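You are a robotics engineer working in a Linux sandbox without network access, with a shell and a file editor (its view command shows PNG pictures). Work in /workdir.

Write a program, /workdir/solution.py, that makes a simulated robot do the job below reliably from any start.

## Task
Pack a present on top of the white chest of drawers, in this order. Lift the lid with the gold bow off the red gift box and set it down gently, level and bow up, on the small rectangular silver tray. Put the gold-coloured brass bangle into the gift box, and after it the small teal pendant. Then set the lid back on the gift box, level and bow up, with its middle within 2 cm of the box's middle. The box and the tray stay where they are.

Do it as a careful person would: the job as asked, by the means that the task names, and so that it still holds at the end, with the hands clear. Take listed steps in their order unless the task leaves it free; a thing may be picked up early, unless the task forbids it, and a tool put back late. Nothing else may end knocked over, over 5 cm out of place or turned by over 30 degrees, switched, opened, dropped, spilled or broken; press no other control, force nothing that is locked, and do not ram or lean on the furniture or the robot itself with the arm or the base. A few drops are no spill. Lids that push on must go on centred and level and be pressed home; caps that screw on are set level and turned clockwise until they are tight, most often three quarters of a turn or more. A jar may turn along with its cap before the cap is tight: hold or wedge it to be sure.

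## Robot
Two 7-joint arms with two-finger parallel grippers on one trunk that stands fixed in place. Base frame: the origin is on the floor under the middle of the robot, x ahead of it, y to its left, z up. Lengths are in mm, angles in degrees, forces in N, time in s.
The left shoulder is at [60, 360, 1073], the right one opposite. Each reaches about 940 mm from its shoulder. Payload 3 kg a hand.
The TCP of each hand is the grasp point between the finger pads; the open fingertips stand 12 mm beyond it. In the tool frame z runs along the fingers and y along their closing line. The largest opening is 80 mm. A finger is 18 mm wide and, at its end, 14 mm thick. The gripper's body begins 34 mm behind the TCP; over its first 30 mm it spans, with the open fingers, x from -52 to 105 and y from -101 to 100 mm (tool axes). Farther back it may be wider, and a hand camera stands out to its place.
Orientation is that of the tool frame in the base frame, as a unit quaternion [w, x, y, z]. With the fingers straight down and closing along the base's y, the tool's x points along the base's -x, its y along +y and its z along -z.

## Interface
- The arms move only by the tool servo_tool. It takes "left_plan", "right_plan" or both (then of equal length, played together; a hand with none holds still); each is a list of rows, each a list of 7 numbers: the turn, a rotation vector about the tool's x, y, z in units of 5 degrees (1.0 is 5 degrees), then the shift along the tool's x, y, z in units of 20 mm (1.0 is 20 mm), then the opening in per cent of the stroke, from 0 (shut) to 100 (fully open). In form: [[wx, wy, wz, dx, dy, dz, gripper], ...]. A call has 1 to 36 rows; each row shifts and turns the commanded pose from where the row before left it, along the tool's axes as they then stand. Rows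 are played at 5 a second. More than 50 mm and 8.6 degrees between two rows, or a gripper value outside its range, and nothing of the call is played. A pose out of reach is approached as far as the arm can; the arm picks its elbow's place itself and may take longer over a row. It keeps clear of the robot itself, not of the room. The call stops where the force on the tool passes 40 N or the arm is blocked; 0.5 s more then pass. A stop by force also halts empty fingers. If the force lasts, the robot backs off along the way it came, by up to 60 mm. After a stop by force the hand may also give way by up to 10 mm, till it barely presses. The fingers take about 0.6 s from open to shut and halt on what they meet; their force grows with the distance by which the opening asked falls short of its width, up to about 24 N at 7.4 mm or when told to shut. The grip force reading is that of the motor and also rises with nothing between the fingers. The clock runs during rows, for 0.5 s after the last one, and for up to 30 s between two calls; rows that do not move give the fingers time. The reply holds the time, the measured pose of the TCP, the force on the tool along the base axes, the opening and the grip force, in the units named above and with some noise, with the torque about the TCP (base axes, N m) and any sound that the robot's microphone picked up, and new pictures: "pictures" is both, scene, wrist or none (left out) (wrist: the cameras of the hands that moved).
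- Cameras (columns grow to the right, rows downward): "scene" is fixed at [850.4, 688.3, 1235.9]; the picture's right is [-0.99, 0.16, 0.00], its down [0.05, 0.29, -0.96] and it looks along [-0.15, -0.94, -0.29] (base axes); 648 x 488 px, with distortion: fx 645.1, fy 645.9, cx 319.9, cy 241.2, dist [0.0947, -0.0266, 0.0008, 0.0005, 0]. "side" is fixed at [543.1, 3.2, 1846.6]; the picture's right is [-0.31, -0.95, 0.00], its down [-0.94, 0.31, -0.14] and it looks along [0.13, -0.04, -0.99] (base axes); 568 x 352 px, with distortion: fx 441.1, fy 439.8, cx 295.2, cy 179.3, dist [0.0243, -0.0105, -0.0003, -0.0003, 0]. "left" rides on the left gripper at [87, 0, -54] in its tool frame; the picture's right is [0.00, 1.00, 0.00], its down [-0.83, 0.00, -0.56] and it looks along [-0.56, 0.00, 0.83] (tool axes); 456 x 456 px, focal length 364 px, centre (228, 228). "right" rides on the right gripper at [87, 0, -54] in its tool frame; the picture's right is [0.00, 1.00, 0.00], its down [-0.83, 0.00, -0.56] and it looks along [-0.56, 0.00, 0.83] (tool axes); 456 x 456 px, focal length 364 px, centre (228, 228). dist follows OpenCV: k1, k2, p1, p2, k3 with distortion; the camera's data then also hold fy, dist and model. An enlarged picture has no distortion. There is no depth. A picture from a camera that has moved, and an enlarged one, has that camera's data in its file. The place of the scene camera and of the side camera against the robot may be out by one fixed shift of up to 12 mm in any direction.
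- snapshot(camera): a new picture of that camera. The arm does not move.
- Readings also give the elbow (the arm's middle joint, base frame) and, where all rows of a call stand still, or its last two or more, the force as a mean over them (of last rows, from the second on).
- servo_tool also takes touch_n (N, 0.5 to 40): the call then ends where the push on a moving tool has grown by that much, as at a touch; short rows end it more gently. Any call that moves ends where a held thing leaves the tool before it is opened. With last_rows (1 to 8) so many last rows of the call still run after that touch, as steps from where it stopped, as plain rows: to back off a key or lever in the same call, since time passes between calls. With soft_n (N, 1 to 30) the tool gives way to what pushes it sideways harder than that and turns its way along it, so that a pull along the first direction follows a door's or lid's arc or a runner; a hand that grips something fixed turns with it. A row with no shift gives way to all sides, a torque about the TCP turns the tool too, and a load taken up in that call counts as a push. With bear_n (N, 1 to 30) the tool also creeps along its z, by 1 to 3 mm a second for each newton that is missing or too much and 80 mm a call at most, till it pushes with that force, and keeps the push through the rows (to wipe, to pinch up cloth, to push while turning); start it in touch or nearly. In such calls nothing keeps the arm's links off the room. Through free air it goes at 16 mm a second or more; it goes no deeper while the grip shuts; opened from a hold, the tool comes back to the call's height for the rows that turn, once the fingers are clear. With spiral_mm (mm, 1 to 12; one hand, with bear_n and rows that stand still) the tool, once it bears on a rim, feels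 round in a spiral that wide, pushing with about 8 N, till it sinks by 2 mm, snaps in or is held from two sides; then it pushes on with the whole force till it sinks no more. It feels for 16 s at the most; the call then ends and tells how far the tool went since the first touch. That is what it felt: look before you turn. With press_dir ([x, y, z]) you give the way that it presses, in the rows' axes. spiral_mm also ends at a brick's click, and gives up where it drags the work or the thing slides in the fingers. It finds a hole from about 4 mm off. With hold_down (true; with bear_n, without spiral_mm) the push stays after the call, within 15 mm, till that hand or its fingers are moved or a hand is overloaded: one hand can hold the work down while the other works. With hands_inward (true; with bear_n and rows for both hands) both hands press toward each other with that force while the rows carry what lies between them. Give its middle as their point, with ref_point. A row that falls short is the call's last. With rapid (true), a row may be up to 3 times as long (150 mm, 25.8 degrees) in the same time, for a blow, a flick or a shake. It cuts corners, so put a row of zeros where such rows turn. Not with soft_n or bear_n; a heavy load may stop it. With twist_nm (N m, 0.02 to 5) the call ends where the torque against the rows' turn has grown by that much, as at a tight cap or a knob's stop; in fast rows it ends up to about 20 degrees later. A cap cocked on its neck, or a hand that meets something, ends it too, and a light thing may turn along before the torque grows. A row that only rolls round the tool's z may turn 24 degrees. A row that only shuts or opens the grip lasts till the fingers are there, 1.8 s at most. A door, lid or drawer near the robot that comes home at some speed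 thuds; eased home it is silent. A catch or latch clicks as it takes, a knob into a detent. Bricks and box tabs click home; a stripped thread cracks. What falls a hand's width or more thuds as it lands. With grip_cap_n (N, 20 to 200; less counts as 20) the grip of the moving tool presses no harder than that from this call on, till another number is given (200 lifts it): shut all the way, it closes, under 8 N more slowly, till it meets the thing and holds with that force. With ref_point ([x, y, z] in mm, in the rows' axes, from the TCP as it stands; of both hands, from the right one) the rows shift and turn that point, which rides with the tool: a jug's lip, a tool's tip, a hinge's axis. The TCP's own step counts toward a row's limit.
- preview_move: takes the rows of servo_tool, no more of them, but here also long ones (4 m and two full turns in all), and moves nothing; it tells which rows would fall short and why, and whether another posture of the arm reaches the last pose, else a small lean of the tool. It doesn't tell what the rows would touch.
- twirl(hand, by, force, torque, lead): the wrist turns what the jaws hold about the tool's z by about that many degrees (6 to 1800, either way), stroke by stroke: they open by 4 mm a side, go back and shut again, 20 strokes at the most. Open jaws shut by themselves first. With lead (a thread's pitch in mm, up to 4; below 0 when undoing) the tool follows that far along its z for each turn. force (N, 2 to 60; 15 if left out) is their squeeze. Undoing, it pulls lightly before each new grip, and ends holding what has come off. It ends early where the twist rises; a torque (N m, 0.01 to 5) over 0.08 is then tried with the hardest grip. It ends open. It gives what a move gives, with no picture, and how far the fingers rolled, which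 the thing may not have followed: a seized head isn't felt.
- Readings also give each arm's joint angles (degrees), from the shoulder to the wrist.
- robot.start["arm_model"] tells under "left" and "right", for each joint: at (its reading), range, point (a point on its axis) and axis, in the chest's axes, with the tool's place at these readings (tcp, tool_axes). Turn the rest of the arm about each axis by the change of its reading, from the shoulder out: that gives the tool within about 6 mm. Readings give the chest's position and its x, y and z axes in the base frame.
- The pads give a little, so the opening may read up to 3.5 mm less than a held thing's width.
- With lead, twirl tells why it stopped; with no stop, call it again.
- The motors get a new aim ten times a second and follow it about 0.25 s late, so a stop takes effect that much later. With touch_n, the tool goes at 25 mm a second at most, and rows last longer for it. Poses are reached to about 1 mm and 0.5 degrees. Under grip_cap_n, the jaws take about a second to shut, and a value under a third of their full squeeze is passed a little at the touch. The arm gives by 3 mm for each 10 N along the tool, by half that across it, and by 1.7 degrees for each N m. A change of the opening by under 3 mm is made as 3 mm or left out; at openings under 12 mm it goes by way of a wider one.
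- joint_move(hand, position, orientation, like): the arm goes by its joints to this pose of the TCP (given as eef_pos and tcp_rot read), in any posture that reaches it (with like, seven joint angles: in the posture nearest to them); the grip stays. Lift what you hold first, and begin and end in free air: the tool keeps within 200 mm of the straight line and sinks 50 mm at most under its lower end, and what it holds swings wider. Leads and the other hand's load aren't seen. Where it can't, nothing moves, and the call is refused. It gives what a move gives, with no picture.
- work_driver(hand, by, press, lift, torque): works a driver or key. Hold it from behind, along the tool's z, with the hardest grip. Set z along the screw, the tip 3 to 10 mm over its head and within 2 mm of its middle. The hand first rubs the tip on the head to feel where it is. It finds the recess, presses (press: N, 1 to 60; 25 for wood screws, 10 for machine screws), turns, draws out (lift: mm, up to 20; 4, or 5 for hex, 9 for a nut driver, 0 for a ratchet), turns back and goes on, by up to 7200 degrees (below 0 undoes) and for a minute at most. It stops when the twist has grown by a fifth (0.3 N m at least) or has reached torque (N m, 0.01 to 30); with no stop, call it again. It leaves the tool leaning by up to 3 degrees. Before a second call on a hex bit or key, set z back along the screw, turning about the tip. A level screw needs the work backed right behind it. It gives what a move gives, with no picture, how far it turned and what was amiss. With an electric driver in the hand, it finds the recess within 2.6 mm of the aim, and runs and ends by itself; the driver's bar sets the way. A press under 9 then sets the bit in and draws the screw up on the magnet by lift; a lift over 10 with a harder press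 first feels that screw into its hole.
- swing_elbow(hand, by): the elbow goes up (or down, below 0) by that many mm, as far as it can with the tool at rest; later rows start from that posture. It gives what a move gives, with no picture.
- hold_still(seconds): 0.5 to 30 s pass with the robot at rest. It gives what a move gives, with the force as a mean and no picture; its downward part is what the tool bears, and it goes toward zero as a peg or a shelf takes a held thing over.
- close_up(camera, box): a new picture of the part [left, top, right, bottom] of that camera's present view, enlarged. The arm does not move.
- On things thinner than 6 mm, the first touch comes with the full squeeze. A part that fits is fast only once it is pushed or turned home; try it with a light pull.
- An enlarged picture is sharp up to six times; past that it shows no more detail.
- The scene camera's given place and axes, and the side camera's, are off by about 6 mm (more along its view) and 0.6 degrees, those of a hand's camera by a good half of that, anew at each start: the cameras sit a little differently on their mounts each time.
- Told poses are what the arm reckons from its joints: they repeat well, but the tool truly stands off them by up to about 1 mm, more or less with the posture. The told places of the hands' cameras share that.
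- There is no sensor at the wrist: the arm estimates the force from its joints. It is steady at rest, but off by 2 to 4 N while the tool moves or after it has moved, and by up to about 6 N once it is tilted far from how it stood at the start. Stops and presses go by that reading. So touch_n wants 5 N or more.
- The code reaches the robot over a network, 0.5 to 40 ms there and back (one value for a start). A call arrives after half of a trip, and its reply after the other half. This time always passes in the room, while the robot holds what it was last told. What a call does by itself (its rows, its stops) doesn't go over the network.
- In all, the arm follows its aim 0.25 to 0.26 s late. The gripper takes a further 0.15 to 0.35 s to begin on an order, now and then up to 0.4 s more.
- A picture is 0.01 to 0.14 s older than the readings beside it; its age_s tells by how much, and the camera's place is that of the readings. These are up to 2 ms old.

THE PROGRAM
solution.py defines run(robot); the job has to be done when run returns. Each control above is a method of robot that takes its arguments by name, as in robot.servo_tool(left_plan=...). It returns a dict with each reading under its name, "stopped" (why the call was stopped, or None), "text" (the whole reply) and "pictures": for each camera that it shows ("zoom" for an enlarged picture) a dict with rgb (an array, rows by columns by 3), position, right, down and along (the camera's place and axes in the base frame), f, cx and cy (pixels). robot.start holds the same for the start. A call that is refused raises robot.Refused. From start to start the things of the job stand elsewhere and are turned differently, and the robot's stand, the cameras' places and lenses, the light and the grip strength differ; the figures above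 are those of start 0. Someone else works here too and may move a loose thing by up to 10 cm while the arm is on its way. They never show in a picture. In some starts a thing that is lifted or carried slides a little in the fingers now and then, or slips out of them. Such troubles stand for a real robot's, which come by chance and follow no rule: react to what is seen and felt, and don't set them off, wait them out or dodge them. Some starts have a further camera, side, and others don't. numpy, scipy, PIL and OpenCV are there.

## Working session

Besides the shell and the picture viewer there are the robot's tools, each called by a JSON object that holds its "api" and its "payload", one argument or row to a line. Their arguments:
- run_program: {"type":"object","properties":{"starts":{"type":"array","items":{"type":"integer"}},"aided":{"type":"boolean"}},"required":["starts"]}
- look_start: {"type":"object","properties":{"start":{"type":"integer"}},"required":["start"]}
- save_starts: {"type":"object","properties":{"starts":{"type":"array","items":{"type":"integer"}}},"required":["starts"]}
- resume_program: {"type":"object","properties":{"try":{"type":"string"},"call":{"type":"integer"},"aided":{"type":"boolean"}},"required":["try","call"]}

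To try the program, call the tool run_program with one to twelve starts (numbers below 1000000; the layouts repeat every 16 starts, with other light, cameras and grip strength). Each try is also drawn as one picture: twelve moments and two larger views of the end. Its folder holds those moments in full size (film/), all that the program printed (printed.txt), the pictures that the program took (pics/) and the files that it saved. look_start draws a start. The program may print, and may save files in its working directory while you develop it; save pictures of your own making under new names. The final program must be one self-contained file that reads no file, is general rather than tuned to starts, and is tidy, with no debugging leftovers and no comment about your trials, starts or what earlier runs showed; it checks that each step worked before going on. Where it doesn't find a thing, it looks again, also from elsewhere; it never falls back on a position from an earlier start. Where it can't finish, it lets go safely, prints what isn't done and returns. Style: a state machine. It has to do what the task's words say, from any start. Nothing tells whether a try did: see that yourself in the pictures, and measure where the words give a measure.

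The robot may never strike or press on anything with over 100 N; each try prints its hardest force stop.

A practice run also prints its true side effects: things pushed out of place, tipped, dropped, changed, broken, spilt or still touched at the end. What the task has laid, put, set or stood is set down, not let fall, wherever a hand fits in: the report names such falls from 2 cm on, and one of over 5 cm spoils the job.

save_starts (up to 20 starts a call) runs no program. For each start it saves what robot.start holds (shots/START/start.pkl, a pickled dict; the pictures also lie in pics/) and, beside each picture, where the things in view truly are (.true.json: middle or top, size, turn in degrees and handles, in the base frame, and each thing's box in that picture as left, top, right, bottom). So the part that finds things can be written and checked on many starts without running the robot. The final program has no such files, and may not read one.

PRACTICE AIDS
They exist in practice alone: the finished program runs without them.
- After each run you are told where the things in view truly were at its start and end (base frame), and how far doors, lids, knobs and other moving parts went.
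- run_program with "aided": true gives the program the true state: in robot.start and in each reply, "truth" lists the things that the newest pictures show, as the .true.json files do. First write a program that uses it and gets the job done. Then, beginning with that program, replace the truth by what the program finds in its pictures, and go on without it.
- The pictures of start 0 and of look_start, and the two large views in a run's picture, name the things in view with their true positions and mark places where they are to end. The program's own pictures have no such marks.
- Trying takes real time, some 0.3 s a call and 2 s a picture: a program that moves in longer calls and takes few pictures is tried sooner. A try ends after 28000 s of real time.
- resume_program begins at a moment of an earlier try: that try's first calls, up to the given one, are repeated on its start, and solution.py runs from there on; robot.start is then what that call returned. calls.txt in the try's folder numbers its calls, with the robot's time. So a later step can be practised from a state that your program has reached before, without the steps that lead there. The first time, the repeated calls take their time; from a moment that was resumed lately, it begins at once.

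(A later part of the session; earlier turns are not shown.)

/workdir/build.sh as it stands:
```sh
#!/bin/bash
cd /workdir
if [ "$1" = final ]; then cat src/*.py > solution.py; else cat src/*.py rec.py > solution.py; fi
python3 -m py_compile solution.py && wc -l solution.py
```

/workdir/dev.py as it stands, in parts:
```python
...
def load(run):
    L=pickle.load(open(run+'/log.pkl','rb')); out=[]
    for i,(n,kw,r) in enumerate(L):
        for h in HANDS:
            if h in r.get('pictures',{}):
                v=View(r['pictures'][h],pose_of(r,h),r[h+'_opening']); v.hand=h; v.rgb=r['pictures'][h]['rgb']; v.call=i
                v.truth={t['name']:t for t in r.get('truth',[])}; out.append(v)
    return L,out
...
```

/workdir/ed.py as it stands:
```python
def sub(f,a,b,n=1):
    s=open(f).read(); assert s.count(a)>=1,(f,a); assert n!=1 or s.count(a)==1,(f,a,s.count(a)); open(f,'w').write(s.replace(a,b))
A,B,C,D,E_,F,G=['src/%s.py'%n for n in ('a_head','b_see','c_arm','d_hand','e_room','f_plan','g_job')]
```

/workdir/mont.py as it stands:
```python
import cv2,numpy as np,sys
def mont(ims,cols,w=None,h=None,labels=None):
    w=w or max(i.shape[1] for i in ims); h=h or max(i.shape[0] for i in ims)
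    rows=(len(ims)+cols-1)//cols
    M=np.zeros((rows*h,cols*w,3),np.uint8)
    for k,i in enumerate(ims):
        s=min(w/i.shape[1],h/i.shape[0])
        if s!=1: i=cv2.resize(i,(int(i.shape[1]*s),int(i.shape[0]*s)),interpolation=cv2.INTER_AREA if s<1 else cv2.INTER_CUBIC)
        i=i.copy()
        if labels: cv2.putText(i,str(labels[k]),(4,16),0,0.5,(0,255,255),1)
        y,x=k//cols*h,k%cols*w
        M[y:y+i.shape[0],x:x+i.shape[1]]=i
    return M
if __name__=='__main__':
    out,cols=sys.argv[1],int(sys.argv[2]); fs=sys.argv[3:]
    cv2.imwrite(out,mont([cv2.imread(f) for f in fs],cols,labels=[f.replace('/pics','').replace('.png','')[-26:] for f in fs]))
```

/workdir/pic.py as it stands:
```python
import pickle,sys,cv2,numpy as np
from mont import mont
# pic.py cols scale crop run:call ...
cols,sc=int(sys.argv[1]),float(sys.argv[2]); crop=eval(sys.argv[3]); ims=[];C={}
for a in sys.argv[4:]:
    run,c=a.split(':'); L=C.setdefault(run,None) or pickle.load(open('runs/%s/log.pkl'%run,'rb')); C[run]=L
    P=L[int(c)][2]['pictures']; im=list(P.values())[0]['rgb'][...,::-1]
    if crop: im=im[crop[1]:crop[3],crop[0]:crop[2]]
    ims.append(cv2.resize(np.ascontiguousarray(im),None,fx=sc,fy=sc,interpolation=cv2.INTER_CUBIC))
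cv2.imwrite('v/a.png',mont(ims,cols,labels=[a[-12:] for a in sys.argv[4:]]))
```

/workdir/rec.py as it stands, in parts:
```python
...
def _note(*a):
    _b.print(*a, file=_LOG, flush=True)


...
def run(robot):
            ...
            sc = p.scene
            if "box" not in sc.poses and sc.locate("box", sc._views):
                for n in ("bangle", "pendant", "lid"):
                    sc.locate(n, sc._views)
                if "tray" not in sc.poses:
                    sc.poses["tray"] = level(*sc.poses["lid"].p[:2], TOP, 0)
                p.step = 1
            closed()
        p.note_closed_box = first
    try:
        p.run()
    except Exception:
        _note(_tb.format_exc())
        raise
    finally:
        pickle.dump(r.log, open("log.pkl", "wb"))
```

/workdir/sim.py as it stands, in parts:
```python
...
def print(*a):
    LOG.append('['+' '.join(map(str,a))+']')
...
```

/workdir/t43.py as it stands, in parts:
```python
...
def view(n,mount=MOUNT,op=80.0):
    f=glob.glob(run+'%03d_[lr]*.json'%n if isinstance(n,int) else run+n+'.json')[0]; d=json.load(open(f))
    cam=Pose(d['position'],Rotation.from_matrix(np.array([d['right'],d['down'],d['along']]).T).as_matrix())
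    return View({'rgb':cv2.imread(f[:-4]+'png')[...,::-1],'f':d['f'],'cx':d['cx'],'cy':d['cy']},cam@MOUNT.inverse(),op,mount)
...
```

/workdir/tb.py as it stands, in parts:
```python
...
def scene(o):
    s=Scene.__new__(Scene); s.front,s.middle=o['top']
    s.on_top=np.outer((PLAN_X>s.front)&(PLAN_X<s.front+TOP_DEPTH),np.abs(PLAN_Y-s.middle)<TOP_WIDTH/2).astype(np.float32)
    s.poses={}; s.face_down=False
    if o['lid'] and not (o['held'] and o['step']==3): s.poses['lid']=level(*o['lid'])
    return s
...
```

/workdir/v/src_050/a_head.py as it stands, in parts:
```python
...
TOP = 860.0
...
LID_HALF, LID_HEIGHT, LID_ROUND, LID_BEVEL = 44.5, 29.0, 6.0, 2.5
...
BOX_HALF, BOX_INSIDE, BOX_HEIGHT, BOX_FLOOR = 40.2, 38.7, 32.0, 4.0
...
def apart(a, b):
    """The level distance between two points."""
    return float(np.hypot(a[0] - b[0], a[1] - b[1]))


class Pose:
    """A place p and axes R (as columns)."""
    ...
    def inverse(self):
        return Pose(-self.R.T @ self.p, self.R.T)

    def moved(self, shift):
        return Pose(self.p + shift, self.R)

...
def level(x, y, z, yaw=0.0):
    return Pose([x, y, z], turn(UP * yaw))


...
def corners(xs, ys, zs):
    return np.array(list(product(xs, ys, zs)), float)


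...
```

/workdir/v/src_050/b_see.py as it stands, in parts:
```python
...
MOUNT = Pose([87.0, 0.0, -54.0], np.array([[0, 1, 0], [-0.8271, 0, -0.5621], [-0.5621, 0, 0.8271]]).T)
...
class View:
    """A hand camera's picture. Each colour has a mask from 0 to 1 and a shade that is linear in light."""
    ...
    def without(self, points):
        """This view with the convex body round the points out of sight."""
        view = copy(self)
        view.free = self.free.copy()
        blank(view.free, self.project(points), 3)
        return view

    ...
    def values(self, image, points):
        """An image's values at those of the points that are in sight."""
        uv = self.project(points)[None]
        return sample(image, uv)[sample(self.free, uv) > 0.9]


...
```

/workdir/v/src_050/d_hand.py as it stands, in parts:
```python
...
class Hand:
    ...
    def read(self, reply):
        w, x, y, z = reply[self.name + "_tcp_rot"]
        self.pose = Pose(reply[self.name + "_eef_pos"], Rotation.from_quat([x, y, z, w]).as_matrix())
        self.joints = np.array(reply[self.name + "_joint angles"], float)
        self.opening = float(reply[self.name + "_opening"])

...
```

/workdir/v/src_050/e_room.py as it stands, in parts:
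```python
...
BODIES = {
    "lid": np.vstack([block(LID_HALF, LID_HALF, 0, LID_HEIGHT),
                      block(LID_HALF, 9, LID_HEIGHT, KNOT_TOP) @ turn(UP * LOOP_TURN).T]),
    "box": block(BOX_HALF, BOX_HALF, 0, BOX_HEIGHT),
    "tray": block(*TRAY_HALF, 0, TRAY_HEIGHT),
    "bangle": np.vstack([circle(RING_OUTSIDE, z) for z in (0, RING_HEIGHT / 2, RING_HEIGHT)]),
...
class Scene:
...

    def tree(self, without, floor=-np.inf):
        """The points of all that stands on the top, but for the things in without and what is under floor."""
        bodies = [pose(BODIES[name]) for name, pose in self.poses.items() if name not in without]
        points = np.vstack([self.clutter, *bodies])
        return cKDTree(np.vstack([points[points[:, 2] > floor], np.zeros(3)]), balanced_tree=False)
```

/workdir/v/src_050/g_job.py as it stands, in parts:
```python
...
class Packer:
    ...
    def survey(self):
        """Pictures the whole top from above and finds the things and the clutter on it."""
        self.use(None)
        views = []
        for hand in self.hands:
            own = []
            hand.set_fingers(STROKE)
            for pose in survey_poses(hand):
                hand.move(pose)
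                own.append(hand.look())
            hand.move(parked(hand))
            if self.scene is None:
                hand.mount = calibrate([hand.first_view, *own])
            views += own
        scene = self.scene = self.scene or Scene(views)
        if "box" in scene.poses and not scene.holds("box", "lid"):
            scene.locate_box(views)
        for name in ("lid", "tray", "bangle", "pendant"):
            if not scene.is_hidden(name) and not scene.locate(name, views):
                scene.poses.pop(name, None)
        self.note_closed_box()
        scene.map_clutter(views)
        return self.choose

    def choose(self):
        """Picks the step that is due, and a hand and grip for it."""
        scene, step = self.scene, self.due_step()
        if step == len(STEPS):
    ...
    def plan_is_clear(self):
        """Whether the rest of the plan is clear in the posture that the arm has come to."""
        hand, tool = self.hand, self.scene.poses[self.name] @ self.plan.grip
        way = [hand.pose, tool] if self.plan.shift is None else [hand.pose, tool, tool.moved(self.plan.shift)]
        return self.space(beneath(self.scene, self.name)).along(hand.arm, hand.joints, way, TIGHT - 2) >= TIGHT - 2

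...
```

```bash
cd /workdir && cat > t44.py <<'E'
from t42 import *
import re,json
def stray(poses,view):
    reds=[poses[n] for n in ("box","lid") if n in poses]
    for pose in reds: view=view.without(pose(corners((-54,54),(-54,54),(0,LID_HEIGHT+10))))
    around=corners(np.arange(-160,161,2.0),np.arange(-160,161,2.0),(BOX_HEIGHT/2,))
    return max(int(np.sum(view.values(view.mask["red"],pose.p+around)>0.5)) for pose in reds)
if __name__=='__main__':
  out=[]
  for run in sorted(glob.glob('runs/03[3-9]*/log.pkl')+glob.glob('runs/0[45]*/log.pkl')):
    d=run[:-8]; L=pickle.load(open(run,'rb')); poses={}; state=None; pend=None
    def flush():
        global pend
        if pend is not None and poses:
            k,h=pend; r=L[k][2]
            if h in r.get('pictures',{}):
                w,x,y,z=r[h+'_tcp_rot']; tool=Pose(r[h+'_eef_pos'],Rotation.from_quat([x,y,z,w]).as_matrix())
                out.append((stray(poses,View(r['pictures'][h],tool,r[h+'_opening'])),d[5:],k,state))
        pend=None
    for line in open(d+'/trace.txt'):
        if line.startswith('STATE'): flush(); state=line.split()[1]; step=int(line.split()[2])
        m=re.match(r'\s+#(\d+) ([lr]) ',line)
        if m:
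            flush()
            if 'PIC' in line and state in('approach','check'): pend=(int(m[1]),{'l':'left','r':'right'}[m[2]])
        m=re.match(r'\s+locate (lid|box) -> \[(.*?)\] yaw (\S+)',line)
        if m:
            p=eval(m[2]); poses[m[1]]=level(*p,float(m[3]))
            if m[1]=='lid' and step==0 and state in('survey','approach') and ('box' not in poses or apart(p,poses['box'].p)<12 or not seen): poses['box']=level(*p[:2],TOP,float(m[3]))
        if line.startswith('STATE unfold') or line.startswith('      #1 '): seen=False
        if line.startswith('STATE pick_up'): seen=True
  pickle.dump(out,open('v/stray.pkl','wb'))
  print(len(out), sum(o[0]>0 for o in out)); 
  for o in sorted(out,reverse=True)[:45]: print(o)
E
time python3 t44.py
```

```text
807 171
(1957, '038_start169', 116, 'approach')
(1622, '038_start169', 110, 'approach')
(1514, '038_start169', 182, 'approach')
(1476, '037_start169', 58, 'check')
(1460, '038_start169', 78, 'check')
(1456, '037_start169', 160, 'approach')
(1385, '038_start169', 153, 'approach')
(1319, '037_start169', 95, 'approach')
(1171, '038_start169', 120, 'approach')
(962, '037_start169', 123, 'approach')
(320, '049_start190', 22, 'approach')
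(289, '049_start190', 19, 'approach')
(266, '048_start196', 19, 'approach')
(226, '048_start196', 22, 'approach')
(126, '047_start196', 22, 'approach')
(53, '046_start200', 23, 'approach')
(49, '043_start185', 89, 'approach')
(43, '033_start147', 159, 'approach')
(42, '034_start153', 72, 'approach')
(41, '033_start147', 103, 'approach')
(40, '043_start185', 86, 'approach')
(39, '043_start182', 93, 'check')
(39, '037_start166', 92, 'check')
(36, '043_start180', 75, 'check')
(33, '033_start148', 78, 'approach')
(30, '034_start164', 74, 'check')
(28, '037_start170', 79, 'approach')
(27, '043_start177', 110, 'approach')
(27, '037_start170', 76, 'approach')
(27, '034_start156', 135, 'approach')
(26, '043_start186', 80, 'approach')
(26, '033_start142', 53, 'approach')
(24, '043_start187', 127, 'approach')
(24, '037_start169', 238, 'approach')
(24, '034_start163', 107, 'approach')
(23, '034_start156', 75, 'check')
(22, '037_start171', 116, 'approach')
(22, '034_start164', 109, 'approach')
(21, '043_start183', 100, 'check')
(20, '043_start183', 72, 'check')
(20, '034_start154', 78, 'approach')
(20, '034_start154', 75, 'approach')
(19, '043_start179', 104, 'approach')
(18, '034_start155', 132, 'approach')
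(17, '033_start142', 50, 'approach')
real	0m22.242s
user	0m19.794s
sys	0m1.458s
```

```bash
cd /workdir && python3 pic.py 4 0.8 None 037_start169:58 038_start169:116 049_start190:22 048_start196:19 043_start185:89 033_start147:159 034_start153:72 043_start182:93; grep -n "locate box\|locate lid\|STATE" runs/037_start169/trace.txt | cut -c1-90 | sed -n 1,26p; grep -n "locate box\|locate lid" runs/049_start190/trace.txt | cut -c1-90 | head -5
cat > t45.py <<'E'
from t44 import *
run='runs/052_start217/pics/'
def view(n,op):
    f=glob.glob(run+'%03d_[lr]*.json'%n)[0]; d=json.load(open(f))
    cam=Pose(d['position'],Rotation.from_matrix(np.array([d['right'],d['down'],d['along']]).T).as_matrix())
    return View({'rgb':cv2.imread(f[:-4]+'png')[...,::-1],'f':d['f'],'cx':d['cx'],'cy':d['cy']},cam@MOUNT.inverse(),op)
P={'box':level(749,31,TOP),'lid':level(664,163,TOP+9,45)}
for n,op in((60,38),(65,80),(69,80),(81,12),(83,12)): print(n,stray(P,view(n,op)))
E
python3 t45.py
```

```text
5:STATE survey 0
22:    locate lid -> [749.4, 30.7, 868.9] yaw 0.0 tilt 1.4   nfit 2 [749.4, 30.7, 868.9] y
26:STATE choose 0
28:STATE approach 0
32:    locate lid -> [750.4, 31.1, 866.0] yaw -0.0 tilt 0.0   nfit 2 [750.4, 31.1, 865.6] 
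36:    locate lid -> [750.6, 30.7, 866.0] yaw -0.0 tilt 0.0   nfit 2 [750.6, 30.8, 865.2] 
37:STATE grasp 0
41:STATE recover 0
43:STATE search 0
48:    locate lid -> [750.6, 31.3, 866.0] yaw -0.1 tilt 0.0   nfit 2 [750.7, 31.4, 865.9] 
49:STATE choose 0
51:STATE approach 0
55:    locate lid -> [750.7, 31.1, 866.0] yaw -0.1 tilt 0.0   nfit 2 [750.7, 31.1, 865.9] 
59:    locate lid -> [751.0, 30.8, 866.0] yaw -0.1 tilt 0.0   nfit 2 [751.0, 30.9, 865.1] 
60:STATE grasp 0
64:STATE pick_up 0
68:STATE leave_box 0
73:STATE carry 0
77:STATE set_down 0
86:STATE check 0
90:    locate lid -> None   nfit 34 [621.8, 113.4, 894.0] yaw 66.5 tilt 3.7 0.00 0.64 | [6
91:STATE search 0
96:    locate lid -> None   nfit 34 [617.0, 176.3, 893.3] yaw 69.4 tilt 4.1 0.09 0.70 | [6
97:STATE survey 0
116:    locate box -> None   nfit 8 [523.9, -337.9, 860.0] yaw 9.3 tilt 0.0 0.11 0.65 | [5
117:    locate lid -> None   nfit 42 [754.0, -356.0, 866.0] yaw 67.0 tilt 0.0 0.00 1.00 | 
19:    locate lid -> [761.9, 164.6, 866.9] yaw -17.0 tilt 2.4   nfit 2 [761.9, 164.6, 866.
23:    locate box -> [851.4, 13.0, 860.0] yaw 1.5 tilt 0.0   nfit 10 [1082.0, -412.2, 860.
26:    locate lid -> [762.1, 164.2, 867.8] yaw -17.6 tilt 0.5   nfit 2 [762.1, 164.2, 867.
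38:    locate lid -> [758.0, 163.5, 869.0] yaw -17.8 tilt 0.0   nfit 2 [757.9, 163.5, 869.
42:    locate lid -> [758.5, 163.4, 869.0] yaw -17.8 tilt 0.0   nfit 2 [758.6, 163.1, 868.
60 0
65 0
69 0
81 69
83 0
```

View /workdir/v/a.png

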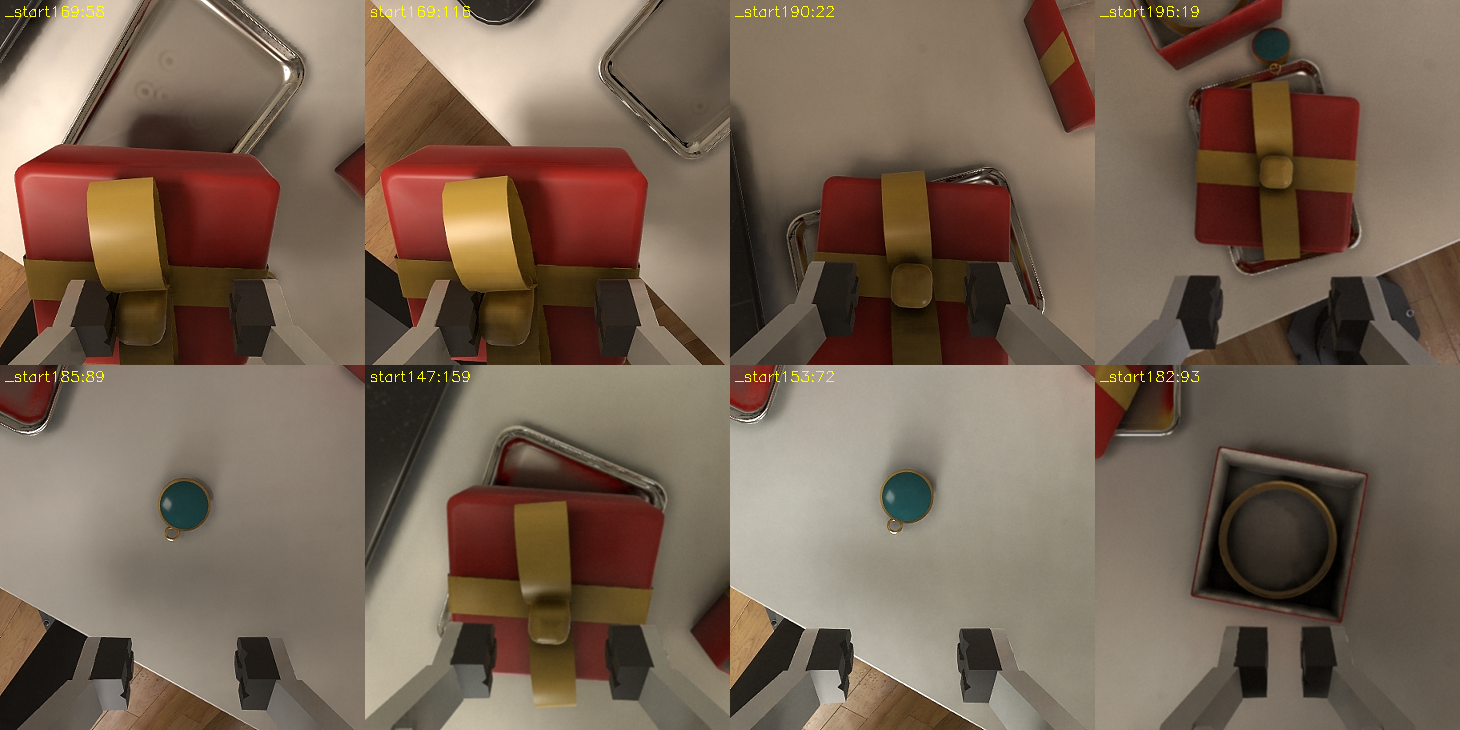

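```bash
cd /workdir && python3 - <<'E'
s=open('t44.py').read()
s=s.replace('''    around=corners''','''    if "tray" in poses: view=view.without(poses["tray"](corners((-75,75),(-55,55),(0,9))))
    around=corners''').replace("(lid|box) ->","(lid|box|tray) ->").replace("sorted(out,reverse=True)[:45]","[o for o in sorted(out,reverse=True) if o[1][-3:] not in('169',) and o[1][:3] not in('046','047','048','049')][:16]")
open('t44.py','w').write(s)
E
python3 t44.py; sed -i "s/'lid':level(664,163,TOP+9,45)/&,'tray':level(664,163,TOP,8)/" t45.py; python3 t45.py
```

```text
807 27
(26, '033_start142', 53, 'approach')
(23, '034_start156', 75, 'check')
(17, '033_start142', 50, 'approach')
(5, '045_start200', 25, 'approach')
(4, '051_start225', 79, 'approach')
(1, '033_start142', 26, 'approach')
(0, '051_start241', 219, 'check')
(0, '051_start241', 200, 'approach')
(0, '051_start241', 197, 'approach')
(0, '051_start241', 181, 'approach')
(0, '051_start241', 178, 'approach')
(0, '051_start241', 161, 'approach')
(0, '051_start241', 158, 'approach')
(0, '051_start241', 140, 'approach')
(0, '051_start241', 137, 'approach')
(0, '051_start241', 133, 'check')
60 0
65 0
69 0
81 69
83 0
```

```bash
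cd /workdir && python3 - <<'E'
from ed import *
sub(E_,'''    def tree(self, without, floor=-np.inf):''','''    def is_out_of_date(self, view):
        """Whether the view shows red round about the box or the lid but clear of both: one of them was moved.
        The tray is left out, as it mirrors them."""
        for name in {"box", "lid", "tray"} & set(self.poses):
            view = view.without(self.poses[name](1.25 * BODIES[name]))
        around = corners(np.arange(-160, 161, 2), np.arange(-160, 161, 2), (BOX_HEIGHT / 2,))
        return any(np.sum(view.values(view.mask["red"], self.poses[name].p + around) > 0.5) > 12
                   for name in {"box", "lid"} & set(self.poses))

    def tree(self, without, floor=-np.inf):''')
sub(G,'''                return self.choose
        if not self.plan_is_clear():''','''                return self.choose
            if self.tries < 8 and scene.is_out_of_date(view):
                print("The box or the lid is not where it was")
                return self.survey
        if not self.plan_is_clear():''')
s=open('t44.py').read()
a=s.index('def stray'); b=s.index("if __name__")
s=s[:a]+'''def stray(poses,view):
    for name in {"box","lid","tray"}&set(poses): view=view.without(poses[name](1.25*BODIES[name]))
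    around=corners(np.arange(-160,161,2),np.arange(-160,161,2),(BOX_HEIGHT/2,))
    return max(int(np.sum(view.values(view.mask["red"],poses[n].p+around)>0.5)) for n in {"box","lid"}&set(poses))
'''+s[b:]
open('t44.py','w').write(s)
E
time python3 t44.py; python3 t45.py; grep -n "locate box\|locate lid" runs/033_start142/trace.txt | cut -c1-70 | head -9;  grep -n "locate box\|locate lid" runs/034_start156/trace.txt | cut -c1-70 | head -10
```

```text
807 26
(56, '034_start156', 75, 'check')
(26, '033_start142', 53, 'approach')
(17, '033_start142', 50, 'approach')
(12, '051_start225', 79, 'approach')
(5, '045_start200', 25, 'approach')
(1, '033_start142', 26, 'approach')
(0, '051_start241', 219, 'check')
(0, '051_start241', 200, 'approach')
(0, '051_start241', 197, 'approach')
(0, '051_start241', 181, 'approach')
(0, '051_start241', 178, 'approach')
(0, '051_start241', 161, 'approach')
(0, '051_start241', 158, 'approach')
(0, '051_start241', 140, 'approach')
(0, '051_start241', 137, 'approach')
(0, '051_start241', 133, 'check')
60 0
65 0
69 0
81 79
83 0
22:    locate lid -> [853.3, 14.2, 860.0] yaw -0.1 tilt 0.0   nfit 2 [
32:    locate lid -> [850.6, 13.8, 866.0] yaw -0.1 tilt 0.0   nfit 2 [
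36:    locate lid -> [850.9, 14.2, 866.0] yaw -0.0 tilt 0.0   nfit 2 [
68:    locate lid -> [760.1, 162.0, 869.0] yaw -18.0 tilt 0.0   nfit 2
94:    locate box -> [851.2, 14.3, 860.0] yaw 1.4 tilt 0.0   nfit 2 [8
107:    locate box -> [852.7, 12.4, 860.0] yaw 2.1 tilt 0.0   nfit 2 [
136:    locate box -> [852.5, 12.7, 860.0] yaw 2.1 tilt 0.0   nfit 2 [
152:    locate box -> [852.7, 12.8, 860.0] yaw 2.2 tilt 0.0   nfit 2 [
163:    locate lid -> [760.6, 161.7, 869.0] yaw -18.1 tilt 0.0   nfit 
22:    locate lid -> [820.4, -26.9, 860.0] yaw -0.2 tilt 0.0   nfit 2 
34:    locate lid -> [820.1, -25.0, 866.0] yaw 0.5 tilt 0.0   nfit 2 [
38:    locate lid -> [819.8, -25.3, 866.0] yaw 0.4 tilt 0.0   nfit 2 [
57:    locate lid -> [829.0, -25.7, 874.6] yaw 0.0 tilt 22.8   nfit 12
65:    locate lid -> [828.6, -26.6, 875.6] yaw -0.0 tilt 23.0   nfit 2
68:    locate lid -> [829.1, -26.7, 875.9] yaw -0.1 tilt 23.4   nfit 2
118:    locate lid -> [732.7, 161.0, 869.0] yaw -23.5 tilt 0.0   nfit 
144:    locate box -> [805.1, -25.4, 860.0] yaw 2.8 tilt 0.0   nfit 4 
157:    locate box -> [805.2, -26.0, 860.0] yaw 2.6 tilt 0.0   nfit 2 
185:    locate box -> [805.4, -26.2, 860.0] yaw 2.6 tilt 0.0   nfit 2 
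real	0m22.979s
user	0m22.148s
sys	0m0.709s
```

```bash
cd /workdir && python3 pic.py 4 0.8 None 033_start142:50 033_start142:53 051_start225:79 034_start156:75; ./build.sh && python3 -c "import ast;ast.parse(open('solution.py').read())" && awk 'length>120' solution.py | head -3
```

```text
1964 solution.py
                len(self.log) - 1, h[0], reply["time_s"], len(kw.get(h + "_plan", "")), reply[h + "_eef_pos"], reply[h + "_opening"],
                _note("        truth", [(t["name"].split()[-1], t.get("centre"), t.get("yaw"), t.get("foot_top_z")) for t in reply["truth"]
for _n in "survey choose approach draw_nearer grasp free_lid pick_up leave_box carry set_down check set_aside recover search finish give_up".split():
```

View /workdir/v/a.png

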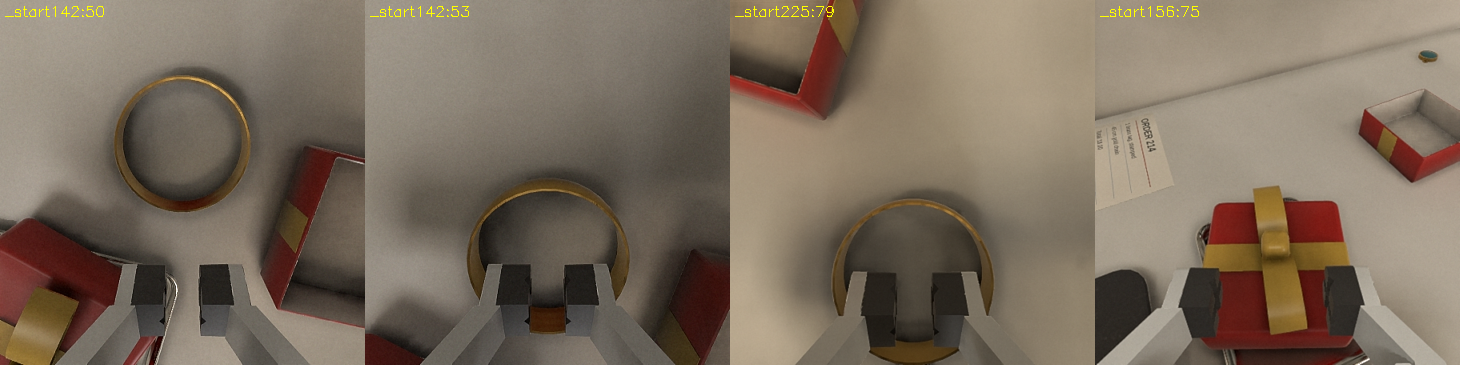

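```bash
cd /workdir && python3 - <<'E'
from ed import *
sub(E_,'''        The tray is left out, as it mirrors them."""
        for name in {"box", "lid", "tray"} & set(self.poses):
            view = view.without(self.poses[name](1.25 * BODIES[name]))''','''        The other things are left out too, as they mirror red."""
        for name, pose in self.poses.items():
            view = view.without(pose(1.25 * BODIES[name]))''')
s=open('t44.py').read()
s=s.replace('for name in {"box","lid","tray"}&set(poses)','for name in poses').replace("(lid|box|tray) ->","(lid|box|tray|bangle|pendant) ->")
open('t44.py','w').write(s)
E
python3 t44.py | head -7; sed -i "s/'tray':level(664,163,TOP,8)/&,'bangle':level(875,-50,TOP)/" t45.py; python3 t45.py; ./build.sh
```

```text
807 23
(56, '034_start156', 75, 'check')
(12, '051_start225', 79, 'approach')
(5, '045_start200', 25, 'approach')
(0, '051_start241', 219, 'check')
(0, '051_start241', 200, 'approach')
(0, '051_start241', 197, 'approach')
60 0
65 0
69 0
81 79
83 0
1964 solution.py
```

{"api": "run_program", "payload": {
  "starts": [217]
}}

```text
start 217: the program ran to its end; ended at 244 s after 155 calls; force stops 0; side effects: none; picture: runs/053_start217/film.png
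truly, at the start (base frame, mm): box lid middle [749.0, 31.0, 892.0], turned 180.0 degrees; silver tray top [664.0, 163.0, 864.0], turned 8.0 degrees; brass bangle middle [931.0, -103.0, 868.0], turned -39.0 degrees; gift box middle [749.0, 31.0, 876.0], turned 180.0 degrees; teal resin pendant middle [616.0, 40.0, 863.0], turned 103.0 degrees; kitchen scale tare button middle [584.0, 275.0, 879.0], slid to -0.0 (shut 0.0, open 2.0); kitchen scale middle [670.0, 330.0, 869.0], turned -90.0 degrees; silver display tray middle [664.0, 163.0, 864.0], turned 8.0 degrees; rubber stamp middle [620.0, -194.0, 899.0], turned -90.0 degrees; ink pad middle [670.0, -314.0, 868.0], turned -90.0 degrees; bottom left small parts cabinet drawer middle [915.0, 145.0, 1160.0], slid to 0.0 (shut 0.0, open 125.0); bottom right small parts cabinet drawer middle [915.0, -146.0, 1160.0], slid to 0.0 (shut 0.0, open 125.0); middle right small parts cabinet drawer middle [915.0, -146.0, 1257.0], slid to 0.0 (shut 0.0, open 125.0); middle left small parts cabinet drawer middle [915.0, 145.0, 1257.0], slid to 0.0 (shut 0.0, open 125.0); bottom second small parts cabinet drawer middle [915.0, 48.0, 1160.0], slid to 0.0 (shut 0.0, open 125.0); bottom third small parts cabinet drawer middle [915.0, -49.0, 1160.0], slid to 0.0 (shut 0.0, open 125.0)
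truly, at the end (base frame, mm): box lid middle [748.0, 30.0, 892.0], turned -180.0 degrees; silver tray top [664.0, 163.0, 864.0], turned 8.0 degrees; brass bangle middle [750.0, 28.0, 872.0], turned -46.0 degrees; gift box middle [749.0, 30.0, 876.0], turned -179.0 degrees; teal resin pendant middle [744.0, 29.0, 867.0], turned 80.0 degrees; kitchen scale middle [670.0, 330.0, 869.0], turned -90.0 degrees; kitchen scale tare button middle [584.0, 275.0, 879.0], slid to -0.0 (shut 0.0, open 2.0); ink pad middle [670.0, -314.0, 868.0], turned -90.0 degrees; rubber stamp middle [620.0, -194.0, 899.0], turned -90.0 degrees; pencil middle [883.0, -374.0, 949.0], turned -29.0 degrees; pen middle [886.0, -405.0, 935.0], turned 29.0 degrees; pen middle [909.0, -418.0, 935.0], turned 91.0 degrees; silver display tray middle [664.0, 163.0, 864.0], turned 8.0 degrees; marker pen middle [913.0, -373.0, 931.0], turned 17.0 degrees; pencil middle [938.0, -406.0, 949.0], turned 150.0 degrees; pen pot middle [910.0, -390.0, 909.0], turned -90.0 degrees
truly, parts that move: kitchen scale tare button slides from 0 (shut) to 2 (open) mm: -0 at the start, -0 to -0 on the way, -0 at the end; bottom left small parts cabinet drawer slides from 0 (shut) to 125 (open) mm: 0 at the start, 0 to 0 on the way, 0 at the end; bottom right small parts cabinet drawer slides from 0 (shut) to 125 (open) mm: 0 at the start, 0 to 0 on the way, 0 at the end; middle right small parts cabinet drawer slides from 0 (shut) to 125 (open) mm: 0 at the start, 0 to 0 on the way, 0 at the end; middle left small parts cabinet drawer slides from 0 (shut) to 125 (open) mm: 0 at the start, 0 to 0 on the way, 0 at the end; bottom second small parts cabinet drawer slides from 0 (shut) to 125 (open) mm: 0 at the start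, 0 to 0 on the way, 0 at the end; bottom third small parts cabinet drawer slides from 0 (shut) to 125 (open) mm: 0 at the start, 0 to 0 on the way, 0 at the end; top right small parts cabinet drawer slides from 0 (shut) to 125 (open) mm: 0 at the start, 0 to 0 on the way, 0 at the end
Setback: stopped in row 6 (right hand): the held thing left the tool; the commanded pose is now the measured one
Lost the lid
The present is packed.
```

```bash
cd /workdir && cp rec.py v/rec_keep.py && python3 - <<'E'
s=open('rec.py').read()
s=s.replace('''        p.note_closed_box = first
''','''        p.note_closed_box = first
        choose0, done = p.choose, []

        def stale():
            if not done:
                done.append(1)
                _note("true box", p.scene.poses["box"])
                p.scene.poses["box"] = level(749, 31, TOP)
            return choose0()
        p.choose = stale
''')
open('rec.py','w').write(s)
E
./build.sh; cp v/rec_keep.py rec.py
```

```text
1973 solution.py
```

{"api": "resume_program", "payload": {
  "try": "052_start217",
  "call": 66
}}

```text
start 217: the program ran to its end; ended at 326 s after 130 calls; force stops 0; side effects: gift box was pushed out of place; picture: runs/054_start217/film.png
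truly, at the start (base frame, mm): box lid middle [749.0, 31.0, 892.0], turned 180.0 degrees; silver tray top [664.0, 163.0, 864.0], turned 8.0 degrees; brass bangle middle [931.0, -103.0, 868.0], turned -39.0 degrees; gift box middle [749.0, 31.0, 876.0], turned 180.0 degrees; teal resin pendant middle [616.0, 40.0, 863.0], turned 103.0 degrees; kitchen scale tare button middle [584.0, 275.0, 879.0], slid to -0.0 (shut 0.0, open 2.0); kitchen scale middle [670.0, 330.0, 869.0], turned -90.0 degrees; silver display tray middle [664.0, 163.0, 864.0], turned 8.0 degrees; rubber stamp middle [620.0, -194.0, 899.0], turned -90.0 degrees; ink pad middle [670.0, -314.0, 868.0], turned -90.0 degrees; bottom left small parts cabinet drawer middle [915.0, 145.0, 1160.0], slid to 0.0 (shut 0.0, open 125.0); bottom right small parts cabinet drawer middle [915.0, -146.0, 1160.0], slid to 0.0 (shut 0.0, open 125.0); middle right small parts cabinet drawer middle [915.0, -146.0, 1257.0], slid to 0.0 (shut 0.0, open 125.0); middle left small parts cabinet drawer middle [915.0, 145.0, 1257.0], slid to 0.0 (shut 0.0, open 125.0); bottom second small parts cabinet drawer middle [915.0, 48.0, 1160.0], slid to 0.0 (shut 0.0, open 125.0); bottom third small parts cabinet drawer middle [915.0, -49.0, 1160.0], slid to 0.0 (shut 0.0, open 125.0)
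truly, at the end (base frame, mm): box lid middle [737.0, -25.0, 892.0], turned -172.0 degrees; silver tray top [664.0, 163.0, 864.0], turned 8.0 degrees; brass bangle middle [740.0, -24.0, 872.0], turned -51.0 degrees; gift box middle [736.0, -25.0, 876.0], turned -172.0 degrees; teal resin pendant middle [734.0, -23.0, 867.0], turned 82.0 degrees; kitchen scale middle [670.0, 330.0, 869.0], turned -90.0 degrees; kitchen scale tare button middle [584.0, 275.0, 879.0], slid to -0.0 (shut 0.0, open 2.0); ink pad middle [670.0, -314.0, 868.0], turned -90.0 degrees; rubber stamp middle [620.0, -194.0, 899.0], turned -90.0 degrees; pencil middle [883.0, -374.0, 949.0], turned -29.0 degrees; pen middle [886.0, -405.0, 935.0], turned 29.0 degrees; pen middle [909.0, -418.0, 935.0], turned 91.0 degrees; silver display tray middle [664.0, 163.0, 864.0], turned 8.0 degrees; marker pen middle [913.0, -373.0, 931.0], turned 17.0 degrees; pencil middle [938.0, -406.0, 949.0], turned 150.0 degrees; pen pot middle [910.0, -390.0, 909.0], turned -90.0 degrees
truly, parts that move: kitchen scale tare button slides from 0 (shut) to 2 (open) mm: -0 at the start, -0 to -0 on the way, -0 at the end; bottom left small parts cabinet drawer slides from 0 (shut) to 125 (open) mm: 0 at the start, 0 to 0 on the way, 0 at the end; bottom right small parts cabinet drawer slides from 0 (shut) to 125 (open) mm: 0 at the start, 0 to 0 on the way, 0 at the end; middle right small parts cabinet drawer slides from 0 (shut) to 125 (open) mm: 0 at the start, 0 to 0 on the way, 0 at the end; middle left small parts cabinet drawer slides from 0 (shut) to 125 (open) mm: 0 at the start, 0 to 0 on the way, 0 at the end; bottom second small parts cabinet drawer slides from 0 (shut) to 125 (open) mm: 0 at the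 start, 0 to 0 on the way, 0 at the end; bottom third small parts cabinet drawer slides from 0 (shut) to 125 (open) mm: 0 at the start, 0 to 0 on the way, 0 at the end; top right small parts cabinet drawer slides from 0 (shut) to 125 (open) mm: 0 at the start, 0 to 0 on the way, 0 at the end
The box or the lid is not where it was
The present is packed.
```

```bash
cd /workdir && sed -n 1,8p runs/054_start217/trace.txt | cut -c1-130 | grep -v resumed; grep "true box\|locate box\|locate bangle\|STATE\|PRINT" runs/054_start217/trace.txt | cut -c1-80 | head -34
```

```text
      #1 r t=120 n=6 [619.6, -51.7, 924.0] op 79.9 F[0, 0, 2] q[38, 20, -10, 124, -22, 14, -138] 
      #2 r t=122 n=7 [640.6, -259.1, 1090.6] op 79.9 F[0, 1, 0] q[27, -6, -18, 134, -22, 18, -153] 
      #3 r t=123 n=6 [558.9, -449.4, 1150.9] op 79.9 F[1, 1, 1] q[24, -29, -35, 144, -21, 27, -176] 
STATE survey 0
      #4 l t=124 n=2 [560.0, 450.3, 1149.7] op 79.9 F[-1, -1, 1] q[14, -26, -24, 144, -9, 26, -185] 
      #5 l t=126 n=4 [650.4, 450.1, 1245.5] op 79.9 F[-1, -2, -1] q[21, -16, -29, 126, -2, 24, -188] 
      #6 l t=126 n=1 [650.5, 449.9, 1245.3] op 79.9 F[0, -2, -1] q[21, -16, -29, 126, -2, 23, -188] PIC 
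STATE survey 0
    locate bangle -> [857.4, -53.0, 860.0] yaw 0.0 tilt 0.0   nfit 2 [857.3, -52
    locate box -> [736.4, -27.0, 860.0] yaw 8.8 tilt 0.0   nfit 10 [686.8, 255.7
    locate bangle -> [857.4, -53.1, 860.0] yaw 0.0 tilt 0.0   nfit 2 [857.2, -52
true box [736.4, -27.0, 860.0] yaw 8.8 tilt 0.0
STATE choose 1
STATE approach 1
    locate bangle -> [857.2, -51.9, 860.0] yaw 0.0 tilt 0.0   nfit 2 [857.3, -52
PRINT The box or the lid is not where it was
STATE survey 1
    locate box -> [736.3, -27.1, 860.0] yaw 8.9 tilt 0.0   nfit 12 [689.1, 256.4
    locate bangle -> [856.9, -53.0, 860.0] yaw 0.0 tilt 0.0   nfit 2 [856.8, -52
STATE choose 1
STATE approach 1
    locate bangle -> [857.6, -51.8, 860.0] yaw 0.1 tilt 0.0   nfit 2 [857.8, -51
    locate bangle -> [857.3, -51.7, 860.0] yaw 0.1 tilt 0.0   nfit 2 [857.3, -51
STATE grasp 1
STATE pick_up 1
STATE carry 1
    locate box -> [735.7, -25.6, 860.0] yaw 9.1 tilt 0.0   nfit 2 [735.7, -25.6,
STATE set_down 1
STATE check 1
    locate box -> [737.4, -25.6, 860.0] yaw 7.8 tilt 0.0   nfit 2 [737.4, -25.6,
    locate bangle -> [740.8, -24.7, 864.0] yaw 1.8 tilt 0.0   nfit 2 [741.0, -24
    locate bangle -> [740.8, -24.7, 864.0] yaw 1.7 tilt 0.0   nfit 2 [741.0, -24
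STATE choose 1
STATE approach 2
STATE choose 2
STATE approach 2
STATE grasp 2
STATE pick_up 2
STATE carry 2
    locate box -> [737.4, -25.7, 860.0] yaw 7.7 tilt 0.0   nfit 2 [737.4, -25.7,
    locate bangle -> [740.5, -24.5, 864.0] yaw 1.8 tilt 0.0   nfit 2 [740.5, -24
```

```bash
cd /workdir && ./build.sh final && cp solution.py v/final_055.py && cp -r src v/src_055 && diff v/final_050.py solution.py; awk 'length>120' solution.py | wc -l; grep -n "open(\|pickle\|truth\|trace" solution.py
```

```text
1811 solution.py
968a969,977
>     def is_out_of_date(self, view):
>         """Whether the view shows red round about the box or the lid but clear of both: one of them was moved.
>         The other things are left out too, as they mirror red."""
>         for name, pose in self.poses.items():
>             view = view.without(pose(1.25 * BODIES[name]))
>         around = corners(np.arange(-160, 161, 2), np.arange(-160, 161, 2), (BOX_HEIGHT / 2,))
>         return any(np.sum(view.values(view.mask["red"], self.poses[name].p + around) > 0.5) > 12
>                    for name in {"box", "lid"} & set(self.poses))
> 
1431a1441,1443
>             if self.tries < 8 and scene.is_out_of_date(view):
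>                 print("The box or the lid is not where it was")
>                 return self.survey
0
```

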